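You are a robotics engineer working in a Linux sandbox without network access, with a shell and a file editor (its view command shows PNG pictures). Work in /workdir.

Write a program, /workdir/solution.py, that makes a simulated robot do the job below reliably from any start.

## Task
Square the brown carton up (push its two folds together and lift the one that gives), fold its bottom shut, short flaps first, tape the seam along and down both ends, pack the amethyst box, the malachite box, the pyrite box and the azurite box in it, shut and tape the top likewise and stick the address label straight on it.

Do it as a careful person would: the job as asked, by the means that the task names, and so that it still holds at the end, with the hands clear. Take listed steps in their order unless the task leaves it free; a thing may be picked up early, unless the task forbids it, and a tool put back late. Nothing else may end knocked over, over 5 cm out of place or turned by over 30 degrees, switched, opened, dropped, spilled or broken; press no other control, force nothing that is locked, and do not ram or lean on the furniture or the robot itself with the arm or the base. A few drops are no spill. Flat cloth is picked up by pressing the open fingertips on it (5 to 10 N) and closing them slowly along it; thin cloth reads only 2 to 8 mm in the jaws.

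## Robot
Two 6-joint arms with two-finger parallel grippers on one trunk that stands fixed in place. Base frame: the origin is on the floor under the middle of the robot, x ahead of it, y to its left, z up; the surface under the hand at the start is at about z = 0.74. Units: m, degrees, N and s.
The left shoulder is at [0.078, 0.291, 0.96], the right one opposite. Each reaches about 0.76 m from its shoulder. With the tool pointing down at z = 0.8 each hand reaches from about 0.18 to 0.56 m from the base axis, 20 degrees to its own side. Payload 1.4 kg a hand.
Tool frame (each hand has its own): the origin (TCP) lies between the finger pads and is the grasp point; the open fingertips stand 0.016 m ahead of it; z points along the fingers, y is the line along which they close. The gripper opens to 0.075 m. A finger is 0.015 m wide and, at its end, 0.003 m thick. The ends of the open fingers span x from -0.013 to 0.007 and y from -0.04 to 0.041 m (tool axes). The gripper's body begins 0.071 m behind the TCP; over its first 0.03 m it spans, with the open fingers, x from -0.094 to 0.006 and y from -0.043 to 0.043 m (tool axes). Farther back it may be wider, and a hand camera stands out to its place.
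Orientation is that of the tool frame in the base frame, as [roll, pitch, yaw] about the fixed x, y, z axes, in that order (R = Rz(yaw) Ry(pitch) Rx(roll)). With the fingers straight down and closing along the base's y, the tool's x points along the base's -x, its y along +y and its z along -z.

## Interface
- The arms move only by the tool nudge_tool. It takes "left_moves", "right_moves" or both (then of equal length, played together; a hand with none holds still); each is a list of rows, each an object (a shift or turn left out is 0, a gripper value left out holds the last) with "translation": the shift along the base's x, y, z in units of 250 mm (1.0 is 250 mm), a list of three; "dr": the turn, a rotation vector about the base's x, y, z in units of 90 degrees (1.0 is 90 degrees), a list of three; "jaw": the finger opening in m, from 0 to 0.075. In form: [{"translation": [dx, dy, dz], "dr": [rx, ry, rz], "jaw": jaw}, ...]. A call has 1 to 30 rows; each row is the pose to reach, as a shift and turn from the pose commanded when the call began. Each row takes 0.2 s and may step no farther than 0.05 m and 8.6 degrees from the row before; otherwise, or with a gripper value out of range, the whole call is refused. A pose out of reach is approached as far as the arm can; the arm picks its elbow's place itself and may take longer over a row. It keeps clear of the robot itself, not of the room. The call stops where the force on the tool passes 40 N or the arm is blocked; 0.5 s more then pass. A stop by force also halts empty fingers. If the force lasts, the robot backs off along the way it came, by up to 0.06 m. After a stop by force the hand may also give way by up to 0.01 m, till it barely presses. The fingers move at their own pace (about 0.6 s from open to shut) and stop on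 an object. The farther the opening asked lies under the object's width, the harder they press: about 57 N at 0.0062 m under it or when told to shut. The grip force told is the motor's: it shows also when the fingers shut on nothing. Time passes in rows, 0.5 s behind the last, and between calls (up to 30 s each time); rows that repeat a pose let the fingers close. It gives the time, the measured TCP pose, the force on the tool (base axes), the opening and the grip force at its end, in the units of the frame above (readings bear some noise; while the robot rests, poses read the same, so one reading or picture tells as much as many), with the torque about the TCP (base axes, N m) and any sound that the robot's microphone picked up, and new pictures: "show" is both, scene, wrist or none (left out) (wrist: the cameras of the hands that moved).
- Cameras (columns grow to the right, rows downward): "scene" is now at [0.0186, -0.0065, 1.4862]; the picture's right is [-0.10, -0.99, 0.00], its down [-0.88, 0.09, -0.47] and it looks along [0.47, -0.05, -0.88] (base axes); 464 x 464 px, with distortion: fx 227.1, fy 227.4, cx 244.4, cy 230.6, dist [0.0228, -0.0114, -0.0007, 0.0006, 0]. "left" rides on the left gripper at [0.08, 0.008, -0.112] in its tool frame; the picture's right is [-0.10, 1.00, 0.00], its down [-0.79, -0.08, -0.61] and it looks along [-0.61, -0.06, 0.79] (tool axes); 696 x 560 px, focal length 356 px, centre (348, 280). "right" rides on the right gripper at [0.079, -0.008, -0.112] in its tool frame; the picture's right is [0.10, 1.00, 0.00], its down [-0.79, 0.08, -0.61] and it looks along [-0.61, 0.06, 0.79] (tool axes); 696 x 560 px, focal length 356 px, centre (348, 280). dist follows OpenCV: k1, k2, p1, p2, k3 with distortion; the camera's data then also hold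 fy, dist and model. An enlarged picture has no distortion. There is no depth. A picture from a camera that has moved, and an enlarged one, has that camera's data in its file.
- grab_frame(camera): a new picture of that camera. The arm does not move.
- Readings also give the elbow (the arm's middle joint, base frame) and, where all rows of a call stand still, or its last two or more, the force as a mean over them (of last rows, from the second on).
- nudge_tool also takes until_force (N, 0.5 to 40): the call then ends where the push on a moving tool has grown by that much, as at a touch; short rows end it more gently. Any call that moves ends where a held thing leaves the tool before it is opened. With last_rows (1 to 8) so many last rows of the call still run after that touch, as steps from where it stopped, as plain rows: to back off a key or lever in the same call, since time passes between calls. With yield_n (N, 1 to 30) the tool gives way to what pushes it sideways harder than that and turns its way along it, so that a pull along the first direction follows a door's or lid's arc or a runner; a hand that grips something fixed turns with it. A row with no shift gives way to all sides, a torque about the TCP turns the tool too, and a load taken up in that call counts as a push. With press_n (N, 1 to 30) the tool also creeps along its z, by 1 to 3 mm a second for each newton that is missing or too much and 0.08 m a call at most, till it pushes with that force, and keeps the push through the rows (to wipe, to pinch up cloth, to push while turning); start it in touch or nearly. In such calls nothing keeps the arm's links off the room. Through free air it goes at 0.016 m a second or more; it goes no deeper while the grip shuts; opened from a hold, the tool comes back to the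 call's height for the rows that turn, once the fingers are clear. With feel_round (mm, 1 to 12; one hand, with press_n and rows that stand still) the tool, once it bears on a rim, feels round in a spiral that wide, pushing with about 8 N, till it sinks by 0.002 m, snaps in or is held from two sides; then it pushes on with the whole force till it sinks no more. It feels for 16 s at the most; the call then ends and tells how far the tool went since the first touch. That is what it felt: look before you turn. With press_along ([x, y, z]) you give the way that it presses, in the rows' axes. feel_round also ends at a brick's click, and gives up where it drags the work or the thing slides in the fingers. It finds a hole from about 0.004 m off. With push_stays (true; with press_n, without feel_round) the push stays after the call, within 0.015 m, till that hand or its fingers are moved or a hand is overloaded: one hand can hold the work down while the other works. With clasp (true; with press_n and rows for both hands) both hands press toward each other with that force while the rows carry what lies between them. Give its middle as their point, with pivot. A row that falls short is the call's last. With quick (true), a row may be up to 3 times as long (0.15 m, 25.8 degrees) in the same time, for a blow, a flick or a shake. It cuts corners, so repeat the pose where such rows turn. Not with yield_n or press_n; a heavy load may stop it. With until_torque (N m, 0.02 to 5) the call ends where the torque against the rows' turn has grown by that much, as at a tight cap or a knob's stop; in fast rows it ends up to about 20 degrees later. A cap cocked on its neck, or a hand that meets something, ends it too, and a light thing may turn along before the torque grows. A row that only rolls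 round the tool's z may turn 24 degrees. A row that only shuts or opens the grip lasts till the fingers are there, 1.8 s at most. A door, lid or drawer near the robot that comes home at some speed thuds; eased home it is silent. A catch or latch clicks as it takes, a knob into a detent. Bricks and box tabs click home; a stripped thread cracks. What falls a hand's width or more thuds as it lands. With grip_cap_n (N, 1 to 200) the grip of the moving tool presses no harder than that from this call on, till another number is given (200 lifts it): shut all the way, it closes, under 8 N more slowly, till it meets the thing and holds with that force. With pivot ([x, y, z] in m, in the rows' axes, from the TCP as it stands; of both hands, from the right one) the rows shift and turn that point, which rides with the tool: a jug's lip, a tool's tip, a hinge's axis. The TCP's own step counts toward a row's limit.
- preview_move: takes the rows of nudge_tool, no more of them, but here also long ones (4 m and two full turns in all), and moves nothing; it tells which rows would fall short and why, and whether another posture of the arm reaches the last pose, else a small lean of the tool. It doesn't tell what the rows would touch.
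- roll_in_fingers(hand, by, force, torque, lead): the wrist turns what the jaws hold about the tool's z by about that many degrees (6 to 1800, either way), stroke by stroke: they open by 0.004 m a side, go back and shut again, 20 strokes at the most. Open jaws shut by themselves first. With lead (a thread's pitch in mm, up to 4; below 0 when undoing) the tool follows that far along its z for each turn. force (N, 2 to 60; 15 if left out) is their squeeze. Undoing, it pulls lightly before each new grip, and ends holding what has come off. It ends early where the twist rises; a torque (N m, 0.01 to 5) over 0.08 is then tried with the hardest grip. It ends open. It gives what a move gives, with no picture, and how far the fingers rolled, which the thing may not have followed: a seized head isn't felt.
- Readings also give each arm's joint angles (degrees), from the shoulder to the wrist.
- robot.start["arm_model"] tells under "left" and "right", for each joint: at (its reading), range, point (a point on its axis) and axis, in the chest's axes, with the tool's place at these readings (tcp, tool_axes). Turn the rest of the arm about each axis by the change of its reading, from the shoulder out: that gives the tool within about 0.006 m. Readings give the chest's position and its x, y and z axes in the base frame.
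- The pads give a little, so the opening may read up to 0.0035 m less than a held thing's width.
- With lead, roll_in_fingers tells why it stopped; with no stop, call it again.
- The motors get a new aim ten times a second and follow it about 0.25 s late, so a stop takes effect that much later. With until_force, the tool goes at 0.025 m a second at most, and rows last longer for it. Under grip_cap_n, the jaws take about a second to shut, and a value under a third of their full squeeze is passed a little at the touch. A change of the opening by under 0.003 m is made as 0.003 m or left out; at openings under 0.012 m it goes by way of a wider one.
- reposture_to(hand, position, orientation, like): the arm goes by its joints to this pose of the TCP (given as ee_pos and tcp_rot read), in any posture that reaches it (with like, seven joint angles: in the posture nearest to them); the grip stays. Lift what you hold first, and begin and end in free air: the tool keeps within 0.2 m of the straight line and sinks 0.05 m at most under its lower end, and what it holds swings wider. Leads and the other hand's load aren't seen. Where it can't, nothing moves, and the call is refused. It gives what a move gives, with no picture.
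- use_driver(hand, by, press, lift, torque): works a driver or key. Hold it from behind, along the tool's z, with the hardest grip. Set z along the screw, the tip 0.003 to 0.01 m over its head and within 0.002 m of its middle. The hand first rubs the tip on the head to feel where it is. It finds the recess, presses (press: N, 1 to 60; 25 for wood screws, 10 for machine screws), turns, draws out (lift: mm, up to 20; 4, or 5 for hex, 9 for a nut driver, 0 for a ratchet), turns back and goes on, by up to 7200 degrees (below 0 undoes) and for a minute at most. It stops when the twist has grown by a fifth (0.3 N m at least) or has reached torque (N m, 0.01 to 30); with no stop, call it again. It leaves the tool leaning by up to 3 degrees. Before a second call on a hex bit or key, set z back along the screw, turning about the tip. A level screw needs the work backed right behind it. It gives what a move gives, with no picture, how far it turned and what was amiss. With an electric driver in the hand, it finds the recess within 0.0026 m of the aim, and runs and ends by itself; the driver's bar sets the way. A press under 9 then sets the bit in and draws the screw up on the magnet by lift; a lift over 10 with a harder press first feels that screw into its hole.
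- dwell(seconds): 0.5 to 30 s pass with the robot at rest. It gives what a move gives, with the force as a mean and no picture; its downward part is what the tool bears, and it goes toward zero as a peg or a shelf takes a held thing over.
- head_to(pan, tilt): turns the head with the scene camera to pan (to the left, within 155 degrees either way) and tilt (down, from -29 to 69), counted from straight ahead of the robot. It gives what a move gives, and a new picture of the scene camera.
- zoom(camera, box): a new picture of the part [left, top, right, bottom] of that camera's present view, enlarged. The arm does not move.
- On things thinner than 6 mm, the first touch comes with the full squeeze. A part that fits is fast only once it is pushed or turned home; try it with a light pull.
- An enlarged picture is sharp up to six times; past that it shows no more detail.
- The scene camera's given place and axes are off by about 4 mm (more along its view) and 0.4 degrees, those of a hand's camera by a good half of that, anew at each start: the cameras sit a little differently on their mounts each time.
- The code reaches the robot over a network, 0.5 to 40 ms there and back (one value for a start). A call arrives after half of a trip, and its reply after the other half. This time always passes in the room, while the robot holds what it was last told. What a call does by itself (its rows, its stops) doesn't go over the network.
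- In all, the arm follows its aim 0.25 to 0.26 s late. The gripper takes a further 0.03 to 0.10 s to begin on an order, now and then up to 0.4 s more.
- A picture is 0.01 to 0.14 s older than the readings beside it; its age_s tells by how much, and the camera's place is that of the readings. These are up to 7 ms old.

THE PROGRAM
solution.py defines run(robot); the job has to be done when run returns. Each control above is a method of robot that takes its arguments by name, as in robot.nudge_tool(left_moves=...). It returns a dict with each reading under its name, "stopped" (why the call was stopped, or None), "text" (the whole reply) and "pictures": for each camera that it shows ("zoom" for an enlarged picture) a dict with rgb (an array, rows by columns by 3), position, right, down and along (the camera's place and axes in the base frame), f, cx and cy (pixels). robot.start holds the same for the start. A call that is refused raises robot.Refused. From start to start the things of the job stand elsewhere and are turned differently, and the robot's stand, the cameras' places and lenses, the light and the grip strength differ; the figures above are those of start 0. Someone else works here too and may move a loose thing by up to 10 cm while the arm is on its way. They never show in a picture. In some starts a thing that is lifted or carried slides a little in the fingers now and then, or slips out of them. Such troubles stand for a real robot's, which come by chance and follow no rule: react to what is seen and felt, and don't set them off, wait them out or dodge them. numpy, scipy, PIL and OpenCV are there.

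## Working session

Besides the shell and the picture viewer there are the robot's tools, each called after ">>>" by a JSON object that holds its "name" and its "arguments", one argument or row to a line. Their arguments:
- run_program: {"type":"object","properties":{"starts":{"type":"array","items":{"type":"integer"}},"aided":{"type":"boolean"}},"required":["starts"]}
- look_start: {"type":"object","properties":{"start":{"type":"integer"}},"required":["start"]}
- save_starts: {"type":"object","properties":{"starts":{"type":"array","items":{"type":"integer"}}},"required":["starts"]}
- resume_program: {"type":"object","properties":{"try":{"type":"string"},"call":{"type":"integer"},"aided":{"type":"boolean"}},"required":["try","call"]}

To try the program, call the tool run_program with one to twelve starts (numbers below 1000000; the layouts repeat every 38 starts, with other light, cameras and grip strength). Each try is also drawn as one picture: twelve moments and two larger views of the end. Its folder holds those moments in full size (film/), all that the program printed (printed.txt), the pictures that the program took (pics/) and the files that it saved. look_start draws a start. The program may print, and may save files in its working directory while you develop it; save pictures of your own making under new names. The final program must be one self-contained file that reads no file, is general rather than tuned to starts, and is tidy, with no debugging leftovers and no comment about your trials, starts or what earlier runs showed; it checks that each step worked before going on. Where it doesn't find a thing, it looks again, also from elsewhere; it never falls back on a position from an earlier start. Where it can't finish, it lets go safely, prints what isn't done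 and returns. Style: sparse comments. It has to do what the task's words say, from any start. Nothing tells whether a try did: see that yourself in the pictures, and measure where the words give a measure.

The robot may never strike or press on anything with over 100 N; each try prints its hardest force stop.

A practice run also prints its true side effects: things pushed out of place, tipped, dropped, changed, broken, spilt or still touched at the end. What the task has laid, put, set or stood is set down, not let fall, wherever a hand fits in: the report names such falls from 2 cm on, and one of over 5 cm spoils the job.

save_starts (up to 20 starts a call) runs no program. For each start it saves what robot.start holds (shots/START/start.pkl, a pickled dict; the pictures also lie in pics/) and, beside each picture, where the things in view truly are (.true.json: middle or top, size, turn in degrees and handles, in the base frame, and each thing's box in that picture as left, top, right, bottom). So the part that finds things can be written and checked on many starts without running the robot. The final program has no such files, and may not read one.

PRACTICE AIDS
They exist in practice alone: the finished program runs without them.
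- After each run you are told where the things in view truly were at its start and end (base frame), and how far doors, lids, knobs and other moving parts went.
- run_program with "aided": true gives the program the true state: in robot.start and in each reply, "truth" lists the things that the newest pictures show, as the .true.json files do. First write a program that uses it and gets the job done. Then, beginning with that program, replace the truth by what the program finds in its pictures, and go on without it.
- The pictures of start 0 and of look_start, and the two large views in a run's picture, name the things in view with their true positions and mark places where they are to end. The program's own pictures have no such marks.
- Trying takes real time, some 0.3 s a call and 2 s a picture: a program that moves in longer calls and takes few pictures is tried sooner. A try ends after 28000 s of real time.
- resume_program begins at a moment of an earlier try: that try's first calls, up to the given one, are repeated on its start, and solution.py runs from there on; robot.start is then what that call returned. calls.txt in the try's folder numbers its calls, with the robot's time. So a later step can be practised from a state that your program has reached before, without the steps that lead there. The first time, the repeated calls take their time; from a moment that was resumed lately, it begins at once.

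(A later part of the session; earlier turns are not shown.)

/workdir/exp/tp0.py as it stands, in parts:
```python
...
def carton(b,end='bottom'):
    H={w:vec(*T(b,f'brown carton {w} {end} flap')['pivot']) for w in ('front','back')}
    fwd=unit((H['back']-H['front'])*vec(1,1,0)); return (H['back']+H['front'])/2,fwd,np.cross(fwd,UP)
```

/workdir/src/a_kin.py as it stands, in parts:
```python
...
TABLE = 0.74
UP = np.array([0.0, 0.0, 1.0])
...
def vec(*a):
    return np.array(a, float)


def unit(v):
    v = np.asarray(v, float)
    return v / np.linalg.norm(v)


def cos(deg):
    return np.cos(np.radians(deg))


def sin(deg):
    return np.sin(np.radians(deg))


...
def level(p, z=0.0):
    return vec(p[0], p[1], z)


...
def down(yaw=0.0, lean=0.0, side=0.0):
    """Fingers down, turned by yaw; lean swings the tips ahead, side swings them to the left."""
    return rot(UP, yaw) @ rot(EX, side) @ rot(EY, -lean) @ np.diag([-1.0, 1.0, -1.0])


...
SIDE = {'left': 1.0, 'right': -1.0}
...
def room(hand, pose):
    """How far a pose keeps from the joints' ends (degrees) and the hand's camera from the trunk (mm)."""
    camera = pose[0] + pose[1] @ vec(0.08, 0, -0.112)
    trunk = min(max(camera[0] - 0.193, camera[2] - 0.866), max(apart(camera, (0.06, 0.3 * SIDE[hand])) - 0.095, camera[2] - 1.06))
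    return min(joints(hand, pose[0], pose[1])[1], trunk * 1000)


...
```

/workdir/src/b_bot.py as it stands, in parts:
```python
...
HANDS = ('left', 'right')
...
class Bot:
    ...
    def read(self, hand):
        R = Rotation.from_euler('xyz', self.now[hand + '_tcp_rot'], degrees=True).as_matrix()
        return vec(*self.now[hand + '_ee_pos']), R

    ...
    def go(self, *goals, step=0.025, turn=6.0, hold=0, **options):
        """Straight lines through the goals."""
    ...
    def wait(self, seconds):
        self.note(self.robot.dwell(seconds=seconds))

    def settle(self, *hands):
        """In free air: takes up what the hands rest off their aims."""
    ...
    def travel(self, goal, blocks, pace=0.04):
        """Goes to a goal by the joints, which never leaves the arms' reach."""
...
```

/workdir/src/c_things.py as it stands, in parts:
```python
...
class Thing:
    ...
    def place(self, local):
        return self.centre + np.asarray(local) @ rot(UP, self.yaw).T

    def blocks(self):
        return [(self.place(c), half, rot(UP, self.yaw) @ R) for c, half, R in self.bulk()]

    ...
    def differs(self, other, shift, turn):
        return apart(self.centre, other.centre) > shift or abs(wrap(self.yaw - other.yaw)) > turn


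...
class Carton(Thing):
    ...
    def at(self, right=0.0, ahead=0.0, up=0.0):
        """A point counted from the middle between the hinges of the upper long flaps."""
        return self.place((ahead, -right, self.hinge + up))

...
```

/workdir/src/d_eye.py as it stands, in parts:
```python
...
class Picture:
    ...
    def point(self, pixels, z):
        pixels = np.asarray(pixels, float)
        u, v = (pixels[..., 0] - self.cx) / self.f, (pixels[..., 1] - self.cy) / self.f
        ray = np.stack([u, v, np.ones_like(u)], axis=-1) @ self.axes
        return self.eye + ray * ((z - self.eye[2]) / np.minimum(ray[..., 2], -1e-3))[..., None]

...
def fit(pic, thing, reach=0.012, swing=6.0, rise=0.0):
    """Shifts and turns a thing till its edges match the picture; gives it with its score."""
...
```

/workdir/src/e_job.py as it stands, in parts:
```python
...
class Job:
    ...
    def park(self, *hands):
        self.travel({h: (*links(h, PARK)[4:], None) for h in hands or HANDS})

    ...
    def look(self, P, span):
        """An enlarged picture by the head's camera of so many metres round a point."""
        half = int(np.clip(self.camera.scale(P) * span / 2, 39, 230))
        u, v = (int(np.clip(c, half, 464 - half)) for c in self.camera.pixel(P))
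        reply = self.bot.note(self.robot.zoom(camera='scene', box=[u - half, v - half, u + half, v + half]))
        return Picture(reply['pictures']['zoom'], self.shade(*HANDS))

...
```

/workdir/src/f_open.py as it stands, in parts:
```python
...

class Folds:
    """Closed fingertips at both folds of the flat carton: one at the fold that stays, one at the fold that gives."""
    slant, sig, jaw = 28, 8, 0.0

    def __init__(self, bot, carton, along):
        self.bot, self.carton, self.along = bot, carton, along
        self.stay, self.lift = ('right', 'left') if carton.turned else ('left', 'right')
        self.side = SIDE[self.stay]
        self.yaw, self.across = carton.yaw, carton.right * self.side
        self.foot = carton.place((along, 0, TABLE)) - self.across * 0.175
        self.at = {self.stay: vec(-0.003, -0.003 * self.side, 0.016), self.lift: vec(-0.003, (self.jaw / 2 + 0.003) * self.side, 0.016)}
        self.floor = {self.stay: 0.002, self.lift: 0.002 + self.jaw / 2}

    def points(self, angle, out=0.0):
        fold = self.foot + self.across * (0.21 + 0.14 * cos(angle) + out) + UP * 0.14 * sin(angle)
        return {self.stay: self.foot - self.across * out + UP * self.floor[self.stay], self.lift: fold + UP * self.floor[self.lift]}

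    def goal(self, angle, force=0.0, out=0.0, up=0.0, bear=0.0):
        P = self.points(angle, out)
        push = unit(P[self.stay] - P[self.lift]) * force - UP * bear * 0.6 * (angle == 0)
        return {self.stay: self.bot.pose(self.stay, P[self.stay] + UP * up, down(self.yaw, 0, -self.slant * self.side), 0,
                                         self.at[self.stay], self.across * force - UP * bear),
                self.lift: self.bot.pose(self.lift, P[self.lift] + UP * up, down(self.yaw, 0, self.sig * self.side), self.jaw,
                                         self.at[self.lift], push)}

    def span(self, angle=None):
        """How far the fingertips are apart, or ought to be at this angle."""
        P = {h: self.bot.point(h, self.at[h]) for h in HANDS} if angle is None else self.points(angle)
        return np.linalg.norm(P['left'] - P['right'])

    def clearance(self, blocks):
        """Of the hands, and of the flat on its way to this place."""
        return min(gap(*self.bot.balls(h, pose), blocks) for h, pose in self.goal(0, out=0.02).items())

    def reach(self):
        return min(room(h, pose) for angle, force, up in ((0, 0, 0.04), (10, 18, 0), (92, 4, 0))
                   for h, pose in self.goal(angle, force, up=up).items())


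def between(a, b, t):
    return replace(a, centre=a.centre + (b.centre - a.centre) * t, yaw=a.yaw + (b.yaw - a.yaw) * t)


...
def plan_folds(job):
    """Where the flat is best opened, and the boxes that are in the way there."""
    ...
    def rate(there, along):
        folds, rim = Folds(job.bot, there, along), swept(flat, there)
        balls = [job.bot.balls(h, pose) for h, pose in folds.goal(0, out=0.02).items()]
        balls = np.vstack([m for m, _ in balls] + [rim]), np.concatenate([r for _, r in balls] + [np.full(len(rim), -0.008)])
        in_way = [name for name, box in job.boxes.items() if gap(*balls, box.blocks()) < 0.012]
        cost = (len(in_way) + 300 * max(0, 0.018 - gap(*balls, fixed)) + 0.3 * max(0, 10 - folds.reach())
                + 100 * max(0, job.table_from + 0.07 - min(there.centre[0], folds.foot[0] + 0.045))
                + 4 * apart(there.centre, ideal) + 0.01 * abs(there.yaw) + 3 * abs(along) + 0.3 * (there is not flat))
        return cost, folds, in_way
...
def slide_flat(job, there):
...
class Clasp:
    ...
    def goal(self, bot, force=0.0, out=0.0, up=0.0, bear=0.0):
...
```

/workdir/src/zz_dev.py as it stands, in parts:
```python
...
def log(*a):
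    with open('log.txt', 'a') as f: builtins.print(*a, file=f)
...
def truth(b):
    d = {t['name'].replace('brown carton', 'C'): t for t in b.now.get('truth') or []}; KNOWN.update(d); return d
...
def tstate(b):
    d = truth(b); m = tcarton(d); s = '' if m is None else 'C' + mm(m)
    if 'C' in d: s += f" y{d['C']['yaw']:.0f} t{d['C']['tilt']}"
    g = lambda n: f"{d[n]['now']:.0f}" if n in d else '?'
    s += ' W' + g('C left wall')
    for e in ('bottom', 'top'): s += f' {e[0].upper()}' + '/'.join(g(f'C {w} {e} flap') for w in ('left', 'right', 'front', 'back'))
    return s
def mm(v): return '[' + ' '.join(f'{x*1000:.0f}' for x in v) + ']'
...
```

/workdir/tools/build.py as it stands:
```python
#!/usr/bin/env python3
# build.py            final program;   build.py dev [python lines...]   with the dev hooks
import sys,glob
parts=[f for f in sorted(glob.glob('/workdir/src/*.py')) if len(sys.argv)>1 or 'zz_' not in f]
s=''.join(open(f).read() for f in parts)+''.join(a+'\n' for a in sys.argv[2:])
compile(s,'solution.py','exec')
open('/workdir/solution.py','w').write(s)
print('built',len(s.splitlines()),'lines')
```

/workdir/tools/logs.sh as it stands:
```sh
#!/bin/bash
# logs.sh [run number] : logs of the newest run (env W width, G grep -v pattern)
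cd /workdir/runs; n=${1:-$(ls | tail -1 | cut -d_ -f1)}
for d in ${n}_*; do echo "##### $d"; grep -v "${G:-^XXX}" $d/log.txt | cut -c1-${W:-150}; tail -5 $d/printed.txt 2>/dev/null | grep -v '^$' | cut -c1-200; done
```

```bash
cd /workdir && cat > exp/gr5.py <<'E'
def test(job):
    bot=job.bot
    Folds.slant,Folds.sig,Folds.jaw=34,24,0.012
    f0,w=plan_folds(job); home=f0.carton; stay,lift=f0.stay,f0.lift
    log('home',mm(home.centre),home.yaw,f0.along,w,round(f0.clearance(job.blocks(job.carton)),3))
    def W():
        d=truth(bot); return d['C left wall']['now'] if 'C left wall' in d else d['C right wall']['now'] if 'C right wall' in d else -1
    def z(h): return (bot.point(h,folds.at[h])[2]-TABLE)
    def see():
        job.carton,sc=fit(job.look(level(job.carton.centre,0.76),0.55),job.carton,0.04,10)
    for k,case in enumerate(CASES):
            Folds.slant,Folds.sig,Folds.jaw=case
            for _ in range(2):
                if job.carton.differs(home,0.012,5):
                    slide_flat(job,home); job.travel(Folds(bot,home,f0.along).goal(0,out=0.02,up=0.05)); see()
            folds=Folds(bot,job.carton,f0.along)
            job.travel(folds.goal(0,out=0.02,up=0.04)); bot.settle(*HANDS)
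            bot.go(folds.goal(0,out=0.02,up=0.012),hold=2); bot.go(folds.goal(0,out=0.02,up=-0.008),step=0.007)
            base={h:z(h) for h in HANDS}; folds.floor=dict(base)
            s=f'{case} c{folds.clearance(job.blocks(job.carton))*1000:.0f} b{base[lift]*1000:.0f},{base[stay]*1000:.0f}|'
            bot.go(folds.goal(0,2,out=0.0,bear=2.5),folds.goal(0,5,bear=3),folds.goal(0,8,bear=BEAR),step=0.008)
            for f in (8,12,16,20,24):
                if folds.span()<0.305: s+=' SLIP'; break
                bot.go(folds.goal(5,f,bear=BEAR),step=0.012,turn=4)
                s+=f' {f}:{(z(lift)-base[lift])*1000:.0f},{(z(stay)-base[stay])*1000:.0f},W{W():.0f}'
                if W()>3.5: break
            bot.go(folds.goal(0,5,bear=2),folds.goal(0,0),folds.goal(0,0,out=0.012),folds.goal(0,0,out=0.02,up=0.04),step=0.012,turn=4)
            log(s); see()
CASES=((28,8,0),(22,8,0),(34,8,0),(28,-8,0),(28,16,0),(28,27,0.012),(22,27,0.012),(34,27,0.012),(28,22,0.012)); BEAR=5
STEPS=(survey,test)
E
python3 tools/build.py dev "$(cat exp/gr5.py)"
```

```text
built 1386 lines
```

>>> {"name": "run_program", "arguments": {
  "starts": [4,10],
  "aided": true
}}

```text
start 4: the program ran to its end; ended at 145 s after 108 calls; force stops 0; side effects: none; picture: runs/076_start4/film.png
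truly, at the start (base frame, m): brown carton middle [0.43, -0.035, 0.742], turned -90.0 degrees; amethyst box middle [0.335, 0.172, 0.757], turned -85.0 degrees; brown carton inside top [0.387, -0.035, 0.813], turned -90.0 degrees; malachite box middle [0.328, 0.37, 0.757], turned -53.0 degrees; pyrite box middle [0.577, 0.111, 0.757], turned 16.0 degrees; azurite box middle [0.462, 0.319, 0.757], turned -9.0 degrees; address label middle [0.56, 0.22, 0.815], turned -90.0 degrees; brown carton left bottom flap middle [0.35, 0.0, 0.748], turned to 0.0 degrees (shut 90.0, open 0.0); brown carton front bottom flap middle [0.346, -0.035, 0.742], turned to 0.0 degrees (shut 90.0, open 0.0); brown carton left wall middle [0.429, 0.0, 0.748], turned to 2.0 degrees (shut 90.0, open 0.0); brown carton back bottom flap middle [0.346, -0.175, 0.751], turned to 0.0 degrees (shut 90.0, open 0.0); brown carton back wall middle [0.43, -0.175, 0.751], turned to 178.0 degrees (shut 90.0, open 0.0); brown carton left top flap middle [0.509, 0.0, 0.748], turned to 0.0 degrees (shut 90.0, open 0.0); brown carton front top flap middle [0.513, -0.035, 0.742], turned to 0.0 degrees (shut 90.0, open 0.0); label feeder middle [0.586, 0.22, 0.777], turned -90.0 degrees; brown carton back top flap middle [0.513, -0.175, 0.751], turned to 0.0 degrees (shut 90.0, open 0.0)
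truly, at the end (base frame, m): brown carton middle [0.37, -0.061, 0.742], turned -94.0 degrees; amethyst box middle [0.335, 0.172, 0.757], turned -85.0 degrees; brown carton inside top [0.328, -0.058, 0.813], turned -94.0 degrees; malachite box middle [0.328, 0.37, 0.757], turned -53.0 degrees; pyrite box middle [0.577, 0.111, 0.757], turned 16.0 degrees; azurite box middle [0.462, 0.319, 0.757], turned -9.0 degrees; address label middle [0.56, 0.22, 0.815], turned -90.0 degrees; brown carton left bottom flap middle [0.293, -0.02, 0.748], turned to 0.0 degrees (shut 90.0, open 0.0); brown carton left wall middle [0.372, -0.025, 0.748], turned to 2.0 degrees (shut 90.0, open 0.0); brown carton right bottom flap middle [0.279, -0.23, 0.744], turned to -0.0 degrees (shut 90.0, open 0.0); brown carton right wall middle [0.358, -0.235, 0.744], turned to 2.0 degrees (shut 90.0, open 0.0); brown carton front bottom flap middle [0.286, -0.055, 0.742], turned to 0.1 degrees (shut 90.0, open 0.0); brown carton back wall middle [0.361, -0.2, 0.751], turned to 178.0 degrees (shut 90.0, open 0.0); brown carton back bottom flap middle [0.277, -0.195, 0.751], turned to 0.0 degrees (shut 90.0, open 0.0); brown carton left top flap middle [0.452, -0.031, 0.748], turned to 0.0 degrees (shut 90.0, open 0.0); brown carton right top flap middle [0.438, -0.24, 0.744], turned to -0.0 degrees (shut 90.0, open 0.0)
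truly, parts that move: brown carton left bottom flap turns from 90 (shut) to 0 (open) degrees: 0 at the start, 0 to 0 on the way, 0 at the end; brown carton front bottom flap turns from 90 (shut) to 0 (open) degrees: 0 at the start, 0 to 0.1 on the way, 0.1 at the end; brown carton left wall turns from 90 (shut) to 0 (open) degrees: 2 at the start, 2 to 7.4 on the way, 2 at the end; brown carton back bottom flap turns from 90 (shut) to 0 (open) degrees: 0 at the start, 0 to 0 on the way, 0 at the end; brown carton back wall turns from 90 (shut) to 0 (open) degrees: 178 at the start, 172.6 to 178 on the way, 178 at the end; brown carton left top flap turns from 90 (shut) to 0 (open) degrees: 0 at the start, 0 to 0 on the way, 0 at the end; brown carton front top flap turns from 90 (shut) to 0 (open) degrees: 0 at the start, 0 to 0.1 on the way, 0.1 at the end; brown carton back top flap turns from 90 (shut) to 0 (open) degrees: 0 at the start, 0 to 0 on the way, 0 at the end

start 10: the program ran to its end; ended at 169 s after 125 calls; force stops 0; side effects: none; picture: runs/076_start10/film.png
truly, at the start (base frame, m): brown carton middle [0.43, -0.145, 0.742], turned -83.0 degrees; amethyst box middle [0.422, 0.133, 0.757], turned -127.0 degrees; brown carton inside top [0.389, -0.151, 0.813], turned -83.0 degrees; malachite box middle [0.407, 0.224, 0.757], turned -174.0 degrees; pyrite box middle [0.53, 0.066, 0.757], turned -106.0 degrees; azurite box middle [0.537, 0.23, 0.757], turned 147.0 degrees; address label middle [0.648, 0.203, 0.815], turned -104.0 degrees; brown carton left bottom flap middle [0.347, -0.12, 0.748], turned to 0.0 degrees (shut 90.0, open 0.0); brown carton front bottom flap middle [0.347, -0.156, 0.742], turned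 to 0.0 degrees (shut 90.0, open 0.0); brown carton left wall middle [0.426, -0.11, 0.748], turned to 2.0 degrees (shut 90.0, open 0.0); brown carton back bottom flap middle [0.365, -0.295, 0.751], turned to 0.0 degrees (shut 90.0, open 0.0); brown carton left top flap middle [0.505, -0.101, 0.748], turned to 0.0 degrees (shut 90.0, open 0.0); brown carton back wall middle [0.448, -0.284, 0.751], turned to 178.0 degrees (shut 90.0, open 0.0); brown carton front top flap middle [0.514, -0.135, 0.742], turned to 0.0 degrees (shut 90.0, open 0.0); brown carton back top flap middle [0.531, -0.274, 0.751], turned to 0.0 degrees (shut 90.0, open 0.0); label feeder middle [0.673, 0.197, 0.777], turned -104.0 degrees
truly, at the end (base frame, m): brown carton middle [0.404, -0.095, 0.742], turned -90.0 degrees; amethyst box middle [0.422, 0.133, 0.757], turned -127.0 degrees; brown carton inside top [0.361, -0.095, 0.813], turned -90.0 degrees; malachite box middle [0.407, 0.224, 0.757], turned -174.0 degrees; pyrite box middle [0.53, 0.066, 0.757], turned -106.0 degrees; azurite box middle [0.537, 0.23, 0.757], turned 147.0 degrees; address label middle [0.648, 0.203, 0.815], turned -104.0 degrees; brown carton left wall middle [0.404, -0.06, 0.748], turned to 2.0 degrees (shut 90.0, open 0.0); brown carton right wall middle [0.403, -0.27, 0.744], turned to 2.0 degrees (shut 90.0, open 0.0); brown carton left bottom flap middle [0.324, -0.06, 0.748], turned to 0.0 degrees (shut 90.0, open 0.0); brown carton left top flap middle [0.483, -0.06, 0.748], turned to 0.0 degrees (shut 90.0, open 0.0); brown carton right bottom flap middle [0.323, -0.27, 0.744], turned to -0.0 degrees (shut 90.0, open 0.0); brown carton right top flap middle [0.483, -0.27, 0.744], turned to -0.0 degrees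 (shut 90.0, open 0.0); brown carton back wall middle [0.403, -0.235, 0.751], turned to 178.0 degrees (shut 90.0, open 0.0); brown carton front bottom flap middle [0.32, -0.095, 0.742], turned to 0.1 degrees (shut 90.0, open 0.0); brown carton front top flap middle [0.487, -0.095, 0.742], turned to 0.3 degrees (shut 90.0, open 0.0)
truly, parts that move: brown carton left bottom flap turns from 90 (shut) to 0 (open) degrees: 0 at the start, 0 to 0 on the way, 0 at the end; brown carton front bottom flap turns from 90 (shut) to 0 (open) degrees: 0 at the start, 0 to 0.1 on the way, 0.1 at the end; brown carton left wall turns from 90 (shut) to 0 (open) degrees: 2 at the start, 2 to 7.9 on the way, 2 at the end; brown carton back bottom flap turns from 90 (shut) to 0 (open) degrees: 0 at the start, 0 to 0 on the way, 0 at the end; brown carton left top flap turns from 90 (shut) to 0 (open) degrees: 0 at the start, 0 to 0 on the way, 0 at the end; brown carton back wall turns from 90 (shut) to 0 (open) degrees: 178 at the start, 172.1 to 178 on the way, 178 at the end; brown carton front top flap turns from 90 (shut) to 0 (open) degrees: 0 at the start, 0 to 0.3 on the way, 0.3 at the end; brown carton back top flap turns from 90 (shut) to 0 (open) degrees: 0 at the start, 0 to 0 on the way, 0 at the end
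```

```bash
cd /workdir && tools/logs.sh
```

```text
##### 076_start10
== 0 survey t=0.0
  cam [4 -1] flat [432 -216] 8 False spot [370 -70] edge 0.29 gun [565 -498] -14
== 1 test t=4.5
home [400 -180 0] 0 0 [] 0.013
(28, 8, 0) c23 b-0,4| 8:6,3,W2 12:8,4,W2 16:8,4,W2 20:9,5,W2 24:9,5,W2
(22, 8, 0) c30 b-0,3| 8:11,1,W2 12:12,2,W2 16:12,2,W2 20:14,3,W2 24:14,3,W2
(34, 8, 0) c14 b-0,4| 8:11,1,W2 12:13,2,W2 16:14,2,W2 20:15,3,W2 24:15,4,W2
(28, -8, 0) c18 b-1,3| 8:11,1,W2 12:13,2,W2 16:13,3,W2 20:13,3,W8
(28, 16, 0) c17 b1,3| 8:10,1,W2 12:11,2,W2 16:12,2,W2 20:12,3,W2 24:13,3,W2
(28, 27, 0.012) c13 b9,3| 8:10,1,W2 12:12,2,W2 16:13,3,W6
(22, 27, 0.012) c19 b9,3| 8:6,1,W2 12:8,2,W4
(34, 27, 0.012) c10 b9,4| 8:14,1,W2 12:15,1,W2 16:17,2,W8
(28, 22, 0.012) c14 b7,3| 8:13,1,W2 12:14,2,W2 16:15,2,W2 20:16,3,W8
end 168.8 C[404 -165 746] y-90 t0 W2 B0/?/0/0 T0/?/0/0
##### 076_start4
== 0 survey t=0.0
  cam [3 -3] flat [425 -104] 0 False spot [370 -70] edge 0.29 gun [459 -404] 11
== 1 test t=5.7
home [360 -140 0] 0 -0.035 [] 0.014
(28, 8, 0) c23 b-1,3| 8:10,1,W2 12:12,2,W2 16:12,2,W2 20:13,3,W2 24:13,3,W2
(22, 8, 0) c32 b-1,3| 8:10,1,W2 12:11,2,W2 16:11,2,W2 20:12,3,W2 24:12,3,W2
(34, 8, 0) c16 b-1,4| 8:13,2,W2 12:14,3,W2 16:15,3,W2 20:15,4,W2 24:15,5,W2
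(28, -8, 0) c23 b-2,4| 8:12,1,W2 12:13,1,W2 16:13,2,W2 20:14,2,W2 24:14,3,W7
(28, 16, 0) c23 b-1,3| 8:9,3,W2 12:11,4,W2 16:11,4,W2 20:13,4,W2 24:13,5,W2
(28, 27, 0.012) c17 b5,3| 8:10,3,W2 12:12,3,W4
(22, 27, 0.012) c18 b6,3| 8:11,1,W2 12:13,2,W3 16:15,2,W7
(34, 27, 0.012) c13 b6,4| 8:11,1,W2 12:13,2,W4
(28, 22, 0.012) c16 b5,4| 8:11,3,W2 12:13,4,W2 16:14,4,W6
end 145.0 C[366 -130 746] y-94 t0 W2 B0/?/0/0 T0/?/0/0
```

```bash
cd /workdir && python3 - <<'E'
s=open('src/f_open.py').read()
a=s.index('class Folds:'); b=s.index('def between(')
s=s[:a]+'''class Folds:
    """Fingertips at both folds of the flat carton.

    It only gives to a push between its two layers. At the fold that stays, closed tips on the table meet that
    height; at the other, the hand leans with its fingers a little apart, one on the table and one at the fold.
    """
    JAW = 0.012

    def __init__(self, bot, carton, along, lean=26):
        self.bot, self.carton, self.along, self.lean = bot, carton, along, lean
        self.stay, self.lift = ('right', 'left') if carton.turned else ('left', 'right')
        self.side = SIDE[self.stay]
        self.across = carton.right * self.side
        self.foot = carton.place((along, 0, TABLE)) - self.across * 0.175
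        self.at = {self.stay: vec(-0.003, -0.003 * self.side, 0.016), self.lift: vec(-0.003, (self.JAW / 2 + 0.003) * self.side, 0.016)}
        self.floor = {self.stay: 0.003, self.lift: 0.008}

    def points(self, angle, out=0.0):
        fold = self.foot + self.across * (0.21 + 0.14 * cos(angle) + out) + UP * 0.14 * sin(angle)
        return {self.stay: self.foot - self.across * out + UP * self.floor[self.stay], self.lift: fold + UP * self.floor[self.lift]}

    def pose(self, hand, P, side, force):
        return self.bot.pose(hand, P, down(self.carton.yaw, 0, -side * SIDE[hand]), self.JAW * (hand == self.lift), self.at[hand], force)

    def goal(self, angle, force=0.0, out=0.0, up=0.0, bear=0.0):
        P = self.points(angle, out)
        push = unit(P[self.stay] - P[self.lift]) * force - UP * bear * 0.6 * (angle == 0)
        return {self.stay: self.pose(self.stay, P[self.stay] + UP * up, np.interp(angle, (30, 80), (26, 34)), self.across * force - UP * bear),
                self.lift: self.pose(self.lift, P[self.lift] + UP * up, self.lean, push)}

    def span(self):
        return np.linalg.norm(self.bot.point('left', self.at['left']) - self.bot.point('right', self.at['right']))

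    def balls(self):
        balls = [self.bot.balls(h, pose) for h, pose in self.goal(0, out=0.02).items()]
        return np.vstack([m for m, _ in balls]), np.concatenate([r for _, r in balls])

    def reach(self):
        return min(room(h, pose) for angle, force, up in ((0, 0, 0.04), (10, 20, 0), (92, 4, 0))
                   for h, pose in self.goal(angle, force, up=up).items())


'''+s[b:]
s=s.replace('''        balls = [job.bot.balls(h, pose) for h, pose in folds.goal(0, out=0.02).items()]
        balls = np.vstack([m for m, _ in balls] + [rim]), np.concatenate([r for _, r in balls] + [np.full(len(rim), -0.008)])
''','''        middles, radii = folds.balls()
        balls = np.vstack([middles, rim]), np.r_[radii, np.full(len(rim), -0.008)]
''')
open('src/f_open.py','w').write(s)
E
cat > /tmp/x.py <<'E'
def prep(job):
    bot=job.bot
    f0,w=plan_folds(job); home=f0.carton; job.along=f0.along
    for _ in range(2):
        if job.carton.differs(home,0.012,5):
            slide_flat(job,home); job.travel(f0.goal(0,out=0.02,up=0.05))
            job.carton,sc=fit(job.look(level(job.carton.centre,0.76),0.55),job.carton,0.04,10)
def test(job):
    bot=job.bot
    folds=Folds(bot,job.carton,job.along); stay,lift=folds.stay,folds.lift
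    def st(t): log(f'{t:7s}',*[mm(bot.point(h,folds.at[h])) for h in (stay,lift)],f'sp{folds.span()*1000:.0f}',tstate(bot)[:30])
    job.travel(folds.goal(0,out=0.02,up=0.04)); bot.settle(*HANDS)
    bot.go(folds.goal(0,out=0.02,up=0.012),hold=1); bot.go(folds.goal(0,out=0.02,up=-0.008),step=0.007)
    folds.floor={h:bot.point(h,folds.at[h])[2]-TABLE for h in HANDS}; st('down')
    bot.go(folds.goal(0,2,bear=2.5),folds.goal(0,5,bear=3),folds.goal(0,8,bear=5),step=0.008); st('0 8')
    for a,f,b in ((5,14,5),(6,20,5),(16,17,4),(30,12,3),(45,8,2),(60,6,2),(75,5,2),(92,4,2)):
        bot.go(folds.goal(a,f,bear=b),step=0.012,turn=4); st(f'{a} {f}')
    def top(a,f,up=0): return {lift:folds.pose(lift,folds.points(a)[lift]+UP*up,np.interp(a,(92,125),(26,12)),-UP*f-folds.across*f*0.35*(a<125))}
    bot.go(top(94,5),step=0.01); st('press')
    bot.go({stay:folds.goal(92,0,out=0.012)[stay]},{stay:folds.goal(92,0,out=0.025,up=0.05)[stay]}); job.park(stay); st('left')
    for a in (105,120,132,142): bot.go(top(a,6),step=0.012); st(f'{a}')
    bot.wait(10)
    for a,up,f in ((125,0,3),(110,0.002,0),(95,0.004,0),(85,0.008,0),(80,0.05,0)): bot.go(top(a,f,up),step=0.012); st(f'{a}')
    bot.wait(5); st('rest')
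STEPS=(survey,prep,test)
E
python3 tools/build.py dev "$(cat /tmp/x.py)"
```

```text
built 1384 lines
```

>>> {"name": "run_program", "arguments": {
  "starts": [10],
  "aided": true
}}

```text
start 10: the program ran to its end; ended at 74 s after 38 calls; force stops 0; side effects: none; picture: runs/077_start10/film.png
truly, at the start (base frame, m): brown carton middle [0.43, -0.145, 0.742], turned -83.0 degrees; amethyst box middle [0.422, 0.133, 0.757], turned -127.0 degrees; brown carton inside top [0.389, -0.151, 0.813], turned -83.0 degrees; malachite box middle [0.407, 0.224, 0.757], turned -174.0 degrees; pyrite box middle [0.53, 0.066, 0.757], turned -106.0 degrees; azurite box middle [0.537, 0.23, 0.757], turned 147.0 degrees; address label middle [0.648, 0.203, 0.815], turned -104.0 degrees; brown carton left bottom flap middle [0.347, -0.12, 0.748], turned to 0.0 degrees (shut 90.0, open 0.0); brown carton front bottom flap middle [0.347, -0.156, 0.742], turned to 0.0 degrees (shut 90.0, open 0.0); brown carton left wall middle [0.426, -0.11, 0.748], turned to 2.0 degrees (shut 90.0, open 0.0); brown carton back bottom flap middle [0.365, -0.295, 0.751], turned to 0.0 degrees (shut 90.0, open 0.0); brown carton left top flap middle [0.505, -0.101, 0.748], turned to 0.0 degrees (shut 90.0, open 0.0); brown carton back wall middle [0.448, -0.284, 0.751], turned to 178.0 degrees (shut 90.0, open 0.0); brown carton front top flap middle [0.514, -0.135, 0.742], turned to 0.0 degrees (shut 90.0, open 0.0); brown carton back top flap middle [0.531, -0.274, 0.751], turned to 0.0 degrees (shut 90.0, open 0.0); label feeder middle [0.673, 0.197, 0.777], turned -104.0 degrees
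truly, at the end (base frame, m): brown carton middle [0.4, -0.121, 0.742], turned -88.0 degrees; amethyst box middle [0.422, 0.133, 0.757], turned -127.0 degrees; brown carton inside top [0.358, -0.123, 0.813], turned -88.0 degrees; malachite box middle [0.407, 0.224, 0.757], turned -174.0 degrees; pyrite box middle [0.53, 0.066, 0.757], turned -106.0 degrees; azurite box middle [0.537, 0.23, 0.757], turned 147.0 degrees; address label middle [0.648, 0.203, 0.815], turned -104.0 degrees; brown carton right bottom flap middle [0.324, -0.228, 0.814], turned to -0.0 degrees (shut 90.0, open 0.0); brown carton right wall middle [0.404, -0.225, 0.814], turned to 92.1 degrees (shut 90.0, open 0.0); brown carton back bottom flap middle [0.316, -0.119, 0.885], turned to 0.0 degrees (shut 90.0, open 0.0); brown carton back wall middle [0.4, -0.116, 0.885], turned to 87.9 degrees (shut 90.0, open 0.0); brown carton right top flap middle [0.484, -0.222, 0.814], turned to -0.0 degrees (shut 90.0, open 0.0); brown carton back top flap middle [0.483, -0.112, 0.885], turned to 0.0 degrees (shut 90.0, open 0.0); brown carton front bottom flap middle [0.316, -0.124, 0.742], turned to 0.1 degrees (shut 90.0, open 0.0); brown carton front top flap middle [0.484, -0.118, 0.742], turned to 0.1 degrees (shut 90.0, open 0.0); brown carton left bottom flap middle [0.316, -0.015, 0.814], turned to 0.0 degrees (shut 90.0, open 0.0)
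truly, parts that move: brown carton left bottom flap turns from 90 (shut) to 0 (open) degrees: 0 at the start, 0 to 0 on the way, 0 at the end; brown carton front bottom flap turns from 90 (shut) to 0 (open) degrees: 0 at the start, 0 to 0.1 on the way, 0.1 at the end; brown carton left wall turns from 90 (shut) to 0 (open) degrees: 2 at the start, 2 to 135 on the way, 92.1 at the end; brown carton back bottom flap turns from 90 (shut) to 0 (open) degrees: 0 at the start, 0 to 0 on the way, 0 at the end; brown carton left top flap turns from 90 (shut) to 0 (open) degrees: 0 at the start, 0 to 0 on the way, 0 at the end; brown carton back wall turns from 90 (shut) to 0 (open) degrees: 178 at the start, 45 to 178 on the way, 87.9 at the end; brown carton front top flap turns from 90 (shut) to 0 (open) degrees: 0 at the start, 0 to 0.1 on the way, 0.1 at the end; brown carton back top flap turns from 90 (shut) to 0 (open) degrees: 0 at the start, 0 to 0 on the way, 0 at the end
```

```bash
cd /workdir && tools/logs.sh
```

```text
##### 077_start10
== 0 survey t=0.0
  cam [4 -1] flat [433 -214] 7 False spot [370 -70] edge 0.29 gun [564 -498] -14
== 1 prep t=4.5
== 2 test t=26.2
down    [356 8 744] [368 -380 749] sp389 C[403 -183 746] y-88 t0 W2 B0/
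0 8     [357 -17 745] [365 -352 750] sp335 C[402 -179 746] y-88 t0 W2 B0/
5 14    [357 -18 746] [363 -348 760] sp331 C[402 -178 751] y-88 t0 W6 B0/
6 20    [358 -20 747] [362 -346 766] sp327 C[402 -178 754] y-89 t0 W8 B0/
16 17   [358 -19 746] [358 -343 787] sp326 C[399 -177 764] y-89 t0 W17 B0
30 12   [357 -18 746] [360 -331 817] sp321 C[400 -170 780] y-89 t0 W31 B0
45 8    [357 -17 746] [360 -312 844] sp311 C[400 -160 794] y-89 t0 W45 B0
60 6    [356 -16 746] [362 -286 866] sp295 C[401 -148 804] y-89 t0 W59 B0
75 5    [356 -15 746] [363 -252 882] sp273 C[402 -130 812] y-89 t1 W74 B0
92 4    [356 -15 746] [361 -213 887] sp243 C[400 -110 815] y-89 t1 W91 B0
press   [356 -15 746] [360 -209 885] sp239 C[400 -108 815] y-88 t1 W93 B0
left    [143 485 928] [360 -209 885] sp728 C[400 -108 814] y-89 t0 W92 B0
105     [143 485 928] [360 -180 882] sp702 C[400 -94 812] y-89 t0 W104 B0
120     [142 485 928] [358 -144 867] sp668 C[399 -76 804] y-89 t0 W120 B0
132     [142 485 928] [358 -123 851] sp650 C[399 -64 796] y-88 t0 W132 B0
142     [142 485 928] [359 -118 845] sp647 C[398 -66 793] y-88 t0 W135 B0
125     [142 485 928] [357 -139 856] sp663 C[398 -78 798] y-88 t0 W129 B0
110     [142 485 928] [361 -173 880] sp695 C[399 -96 809] y-88 t0 W111 B0
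95      [142 485 928] [361 -208 892] sp727 C[400 -118 814] y-88 t0 W93 B0
85      [142 485 928] [361 -233 895] sp752 C[400 -118 814] y-88 t0 W92 B0
80      [142 485 928] [361 -244 933] sp761 C[400 -118 814] y-88 t0 W92 B0
rest    [142 485 928] [361 -244 934] sp761 C[400 -118 814] y-88 t0 W92 B0
end 74.4 C[400 -118 814] y-88 t0 W92 B0/?/0/0 T0/?/0/0
```

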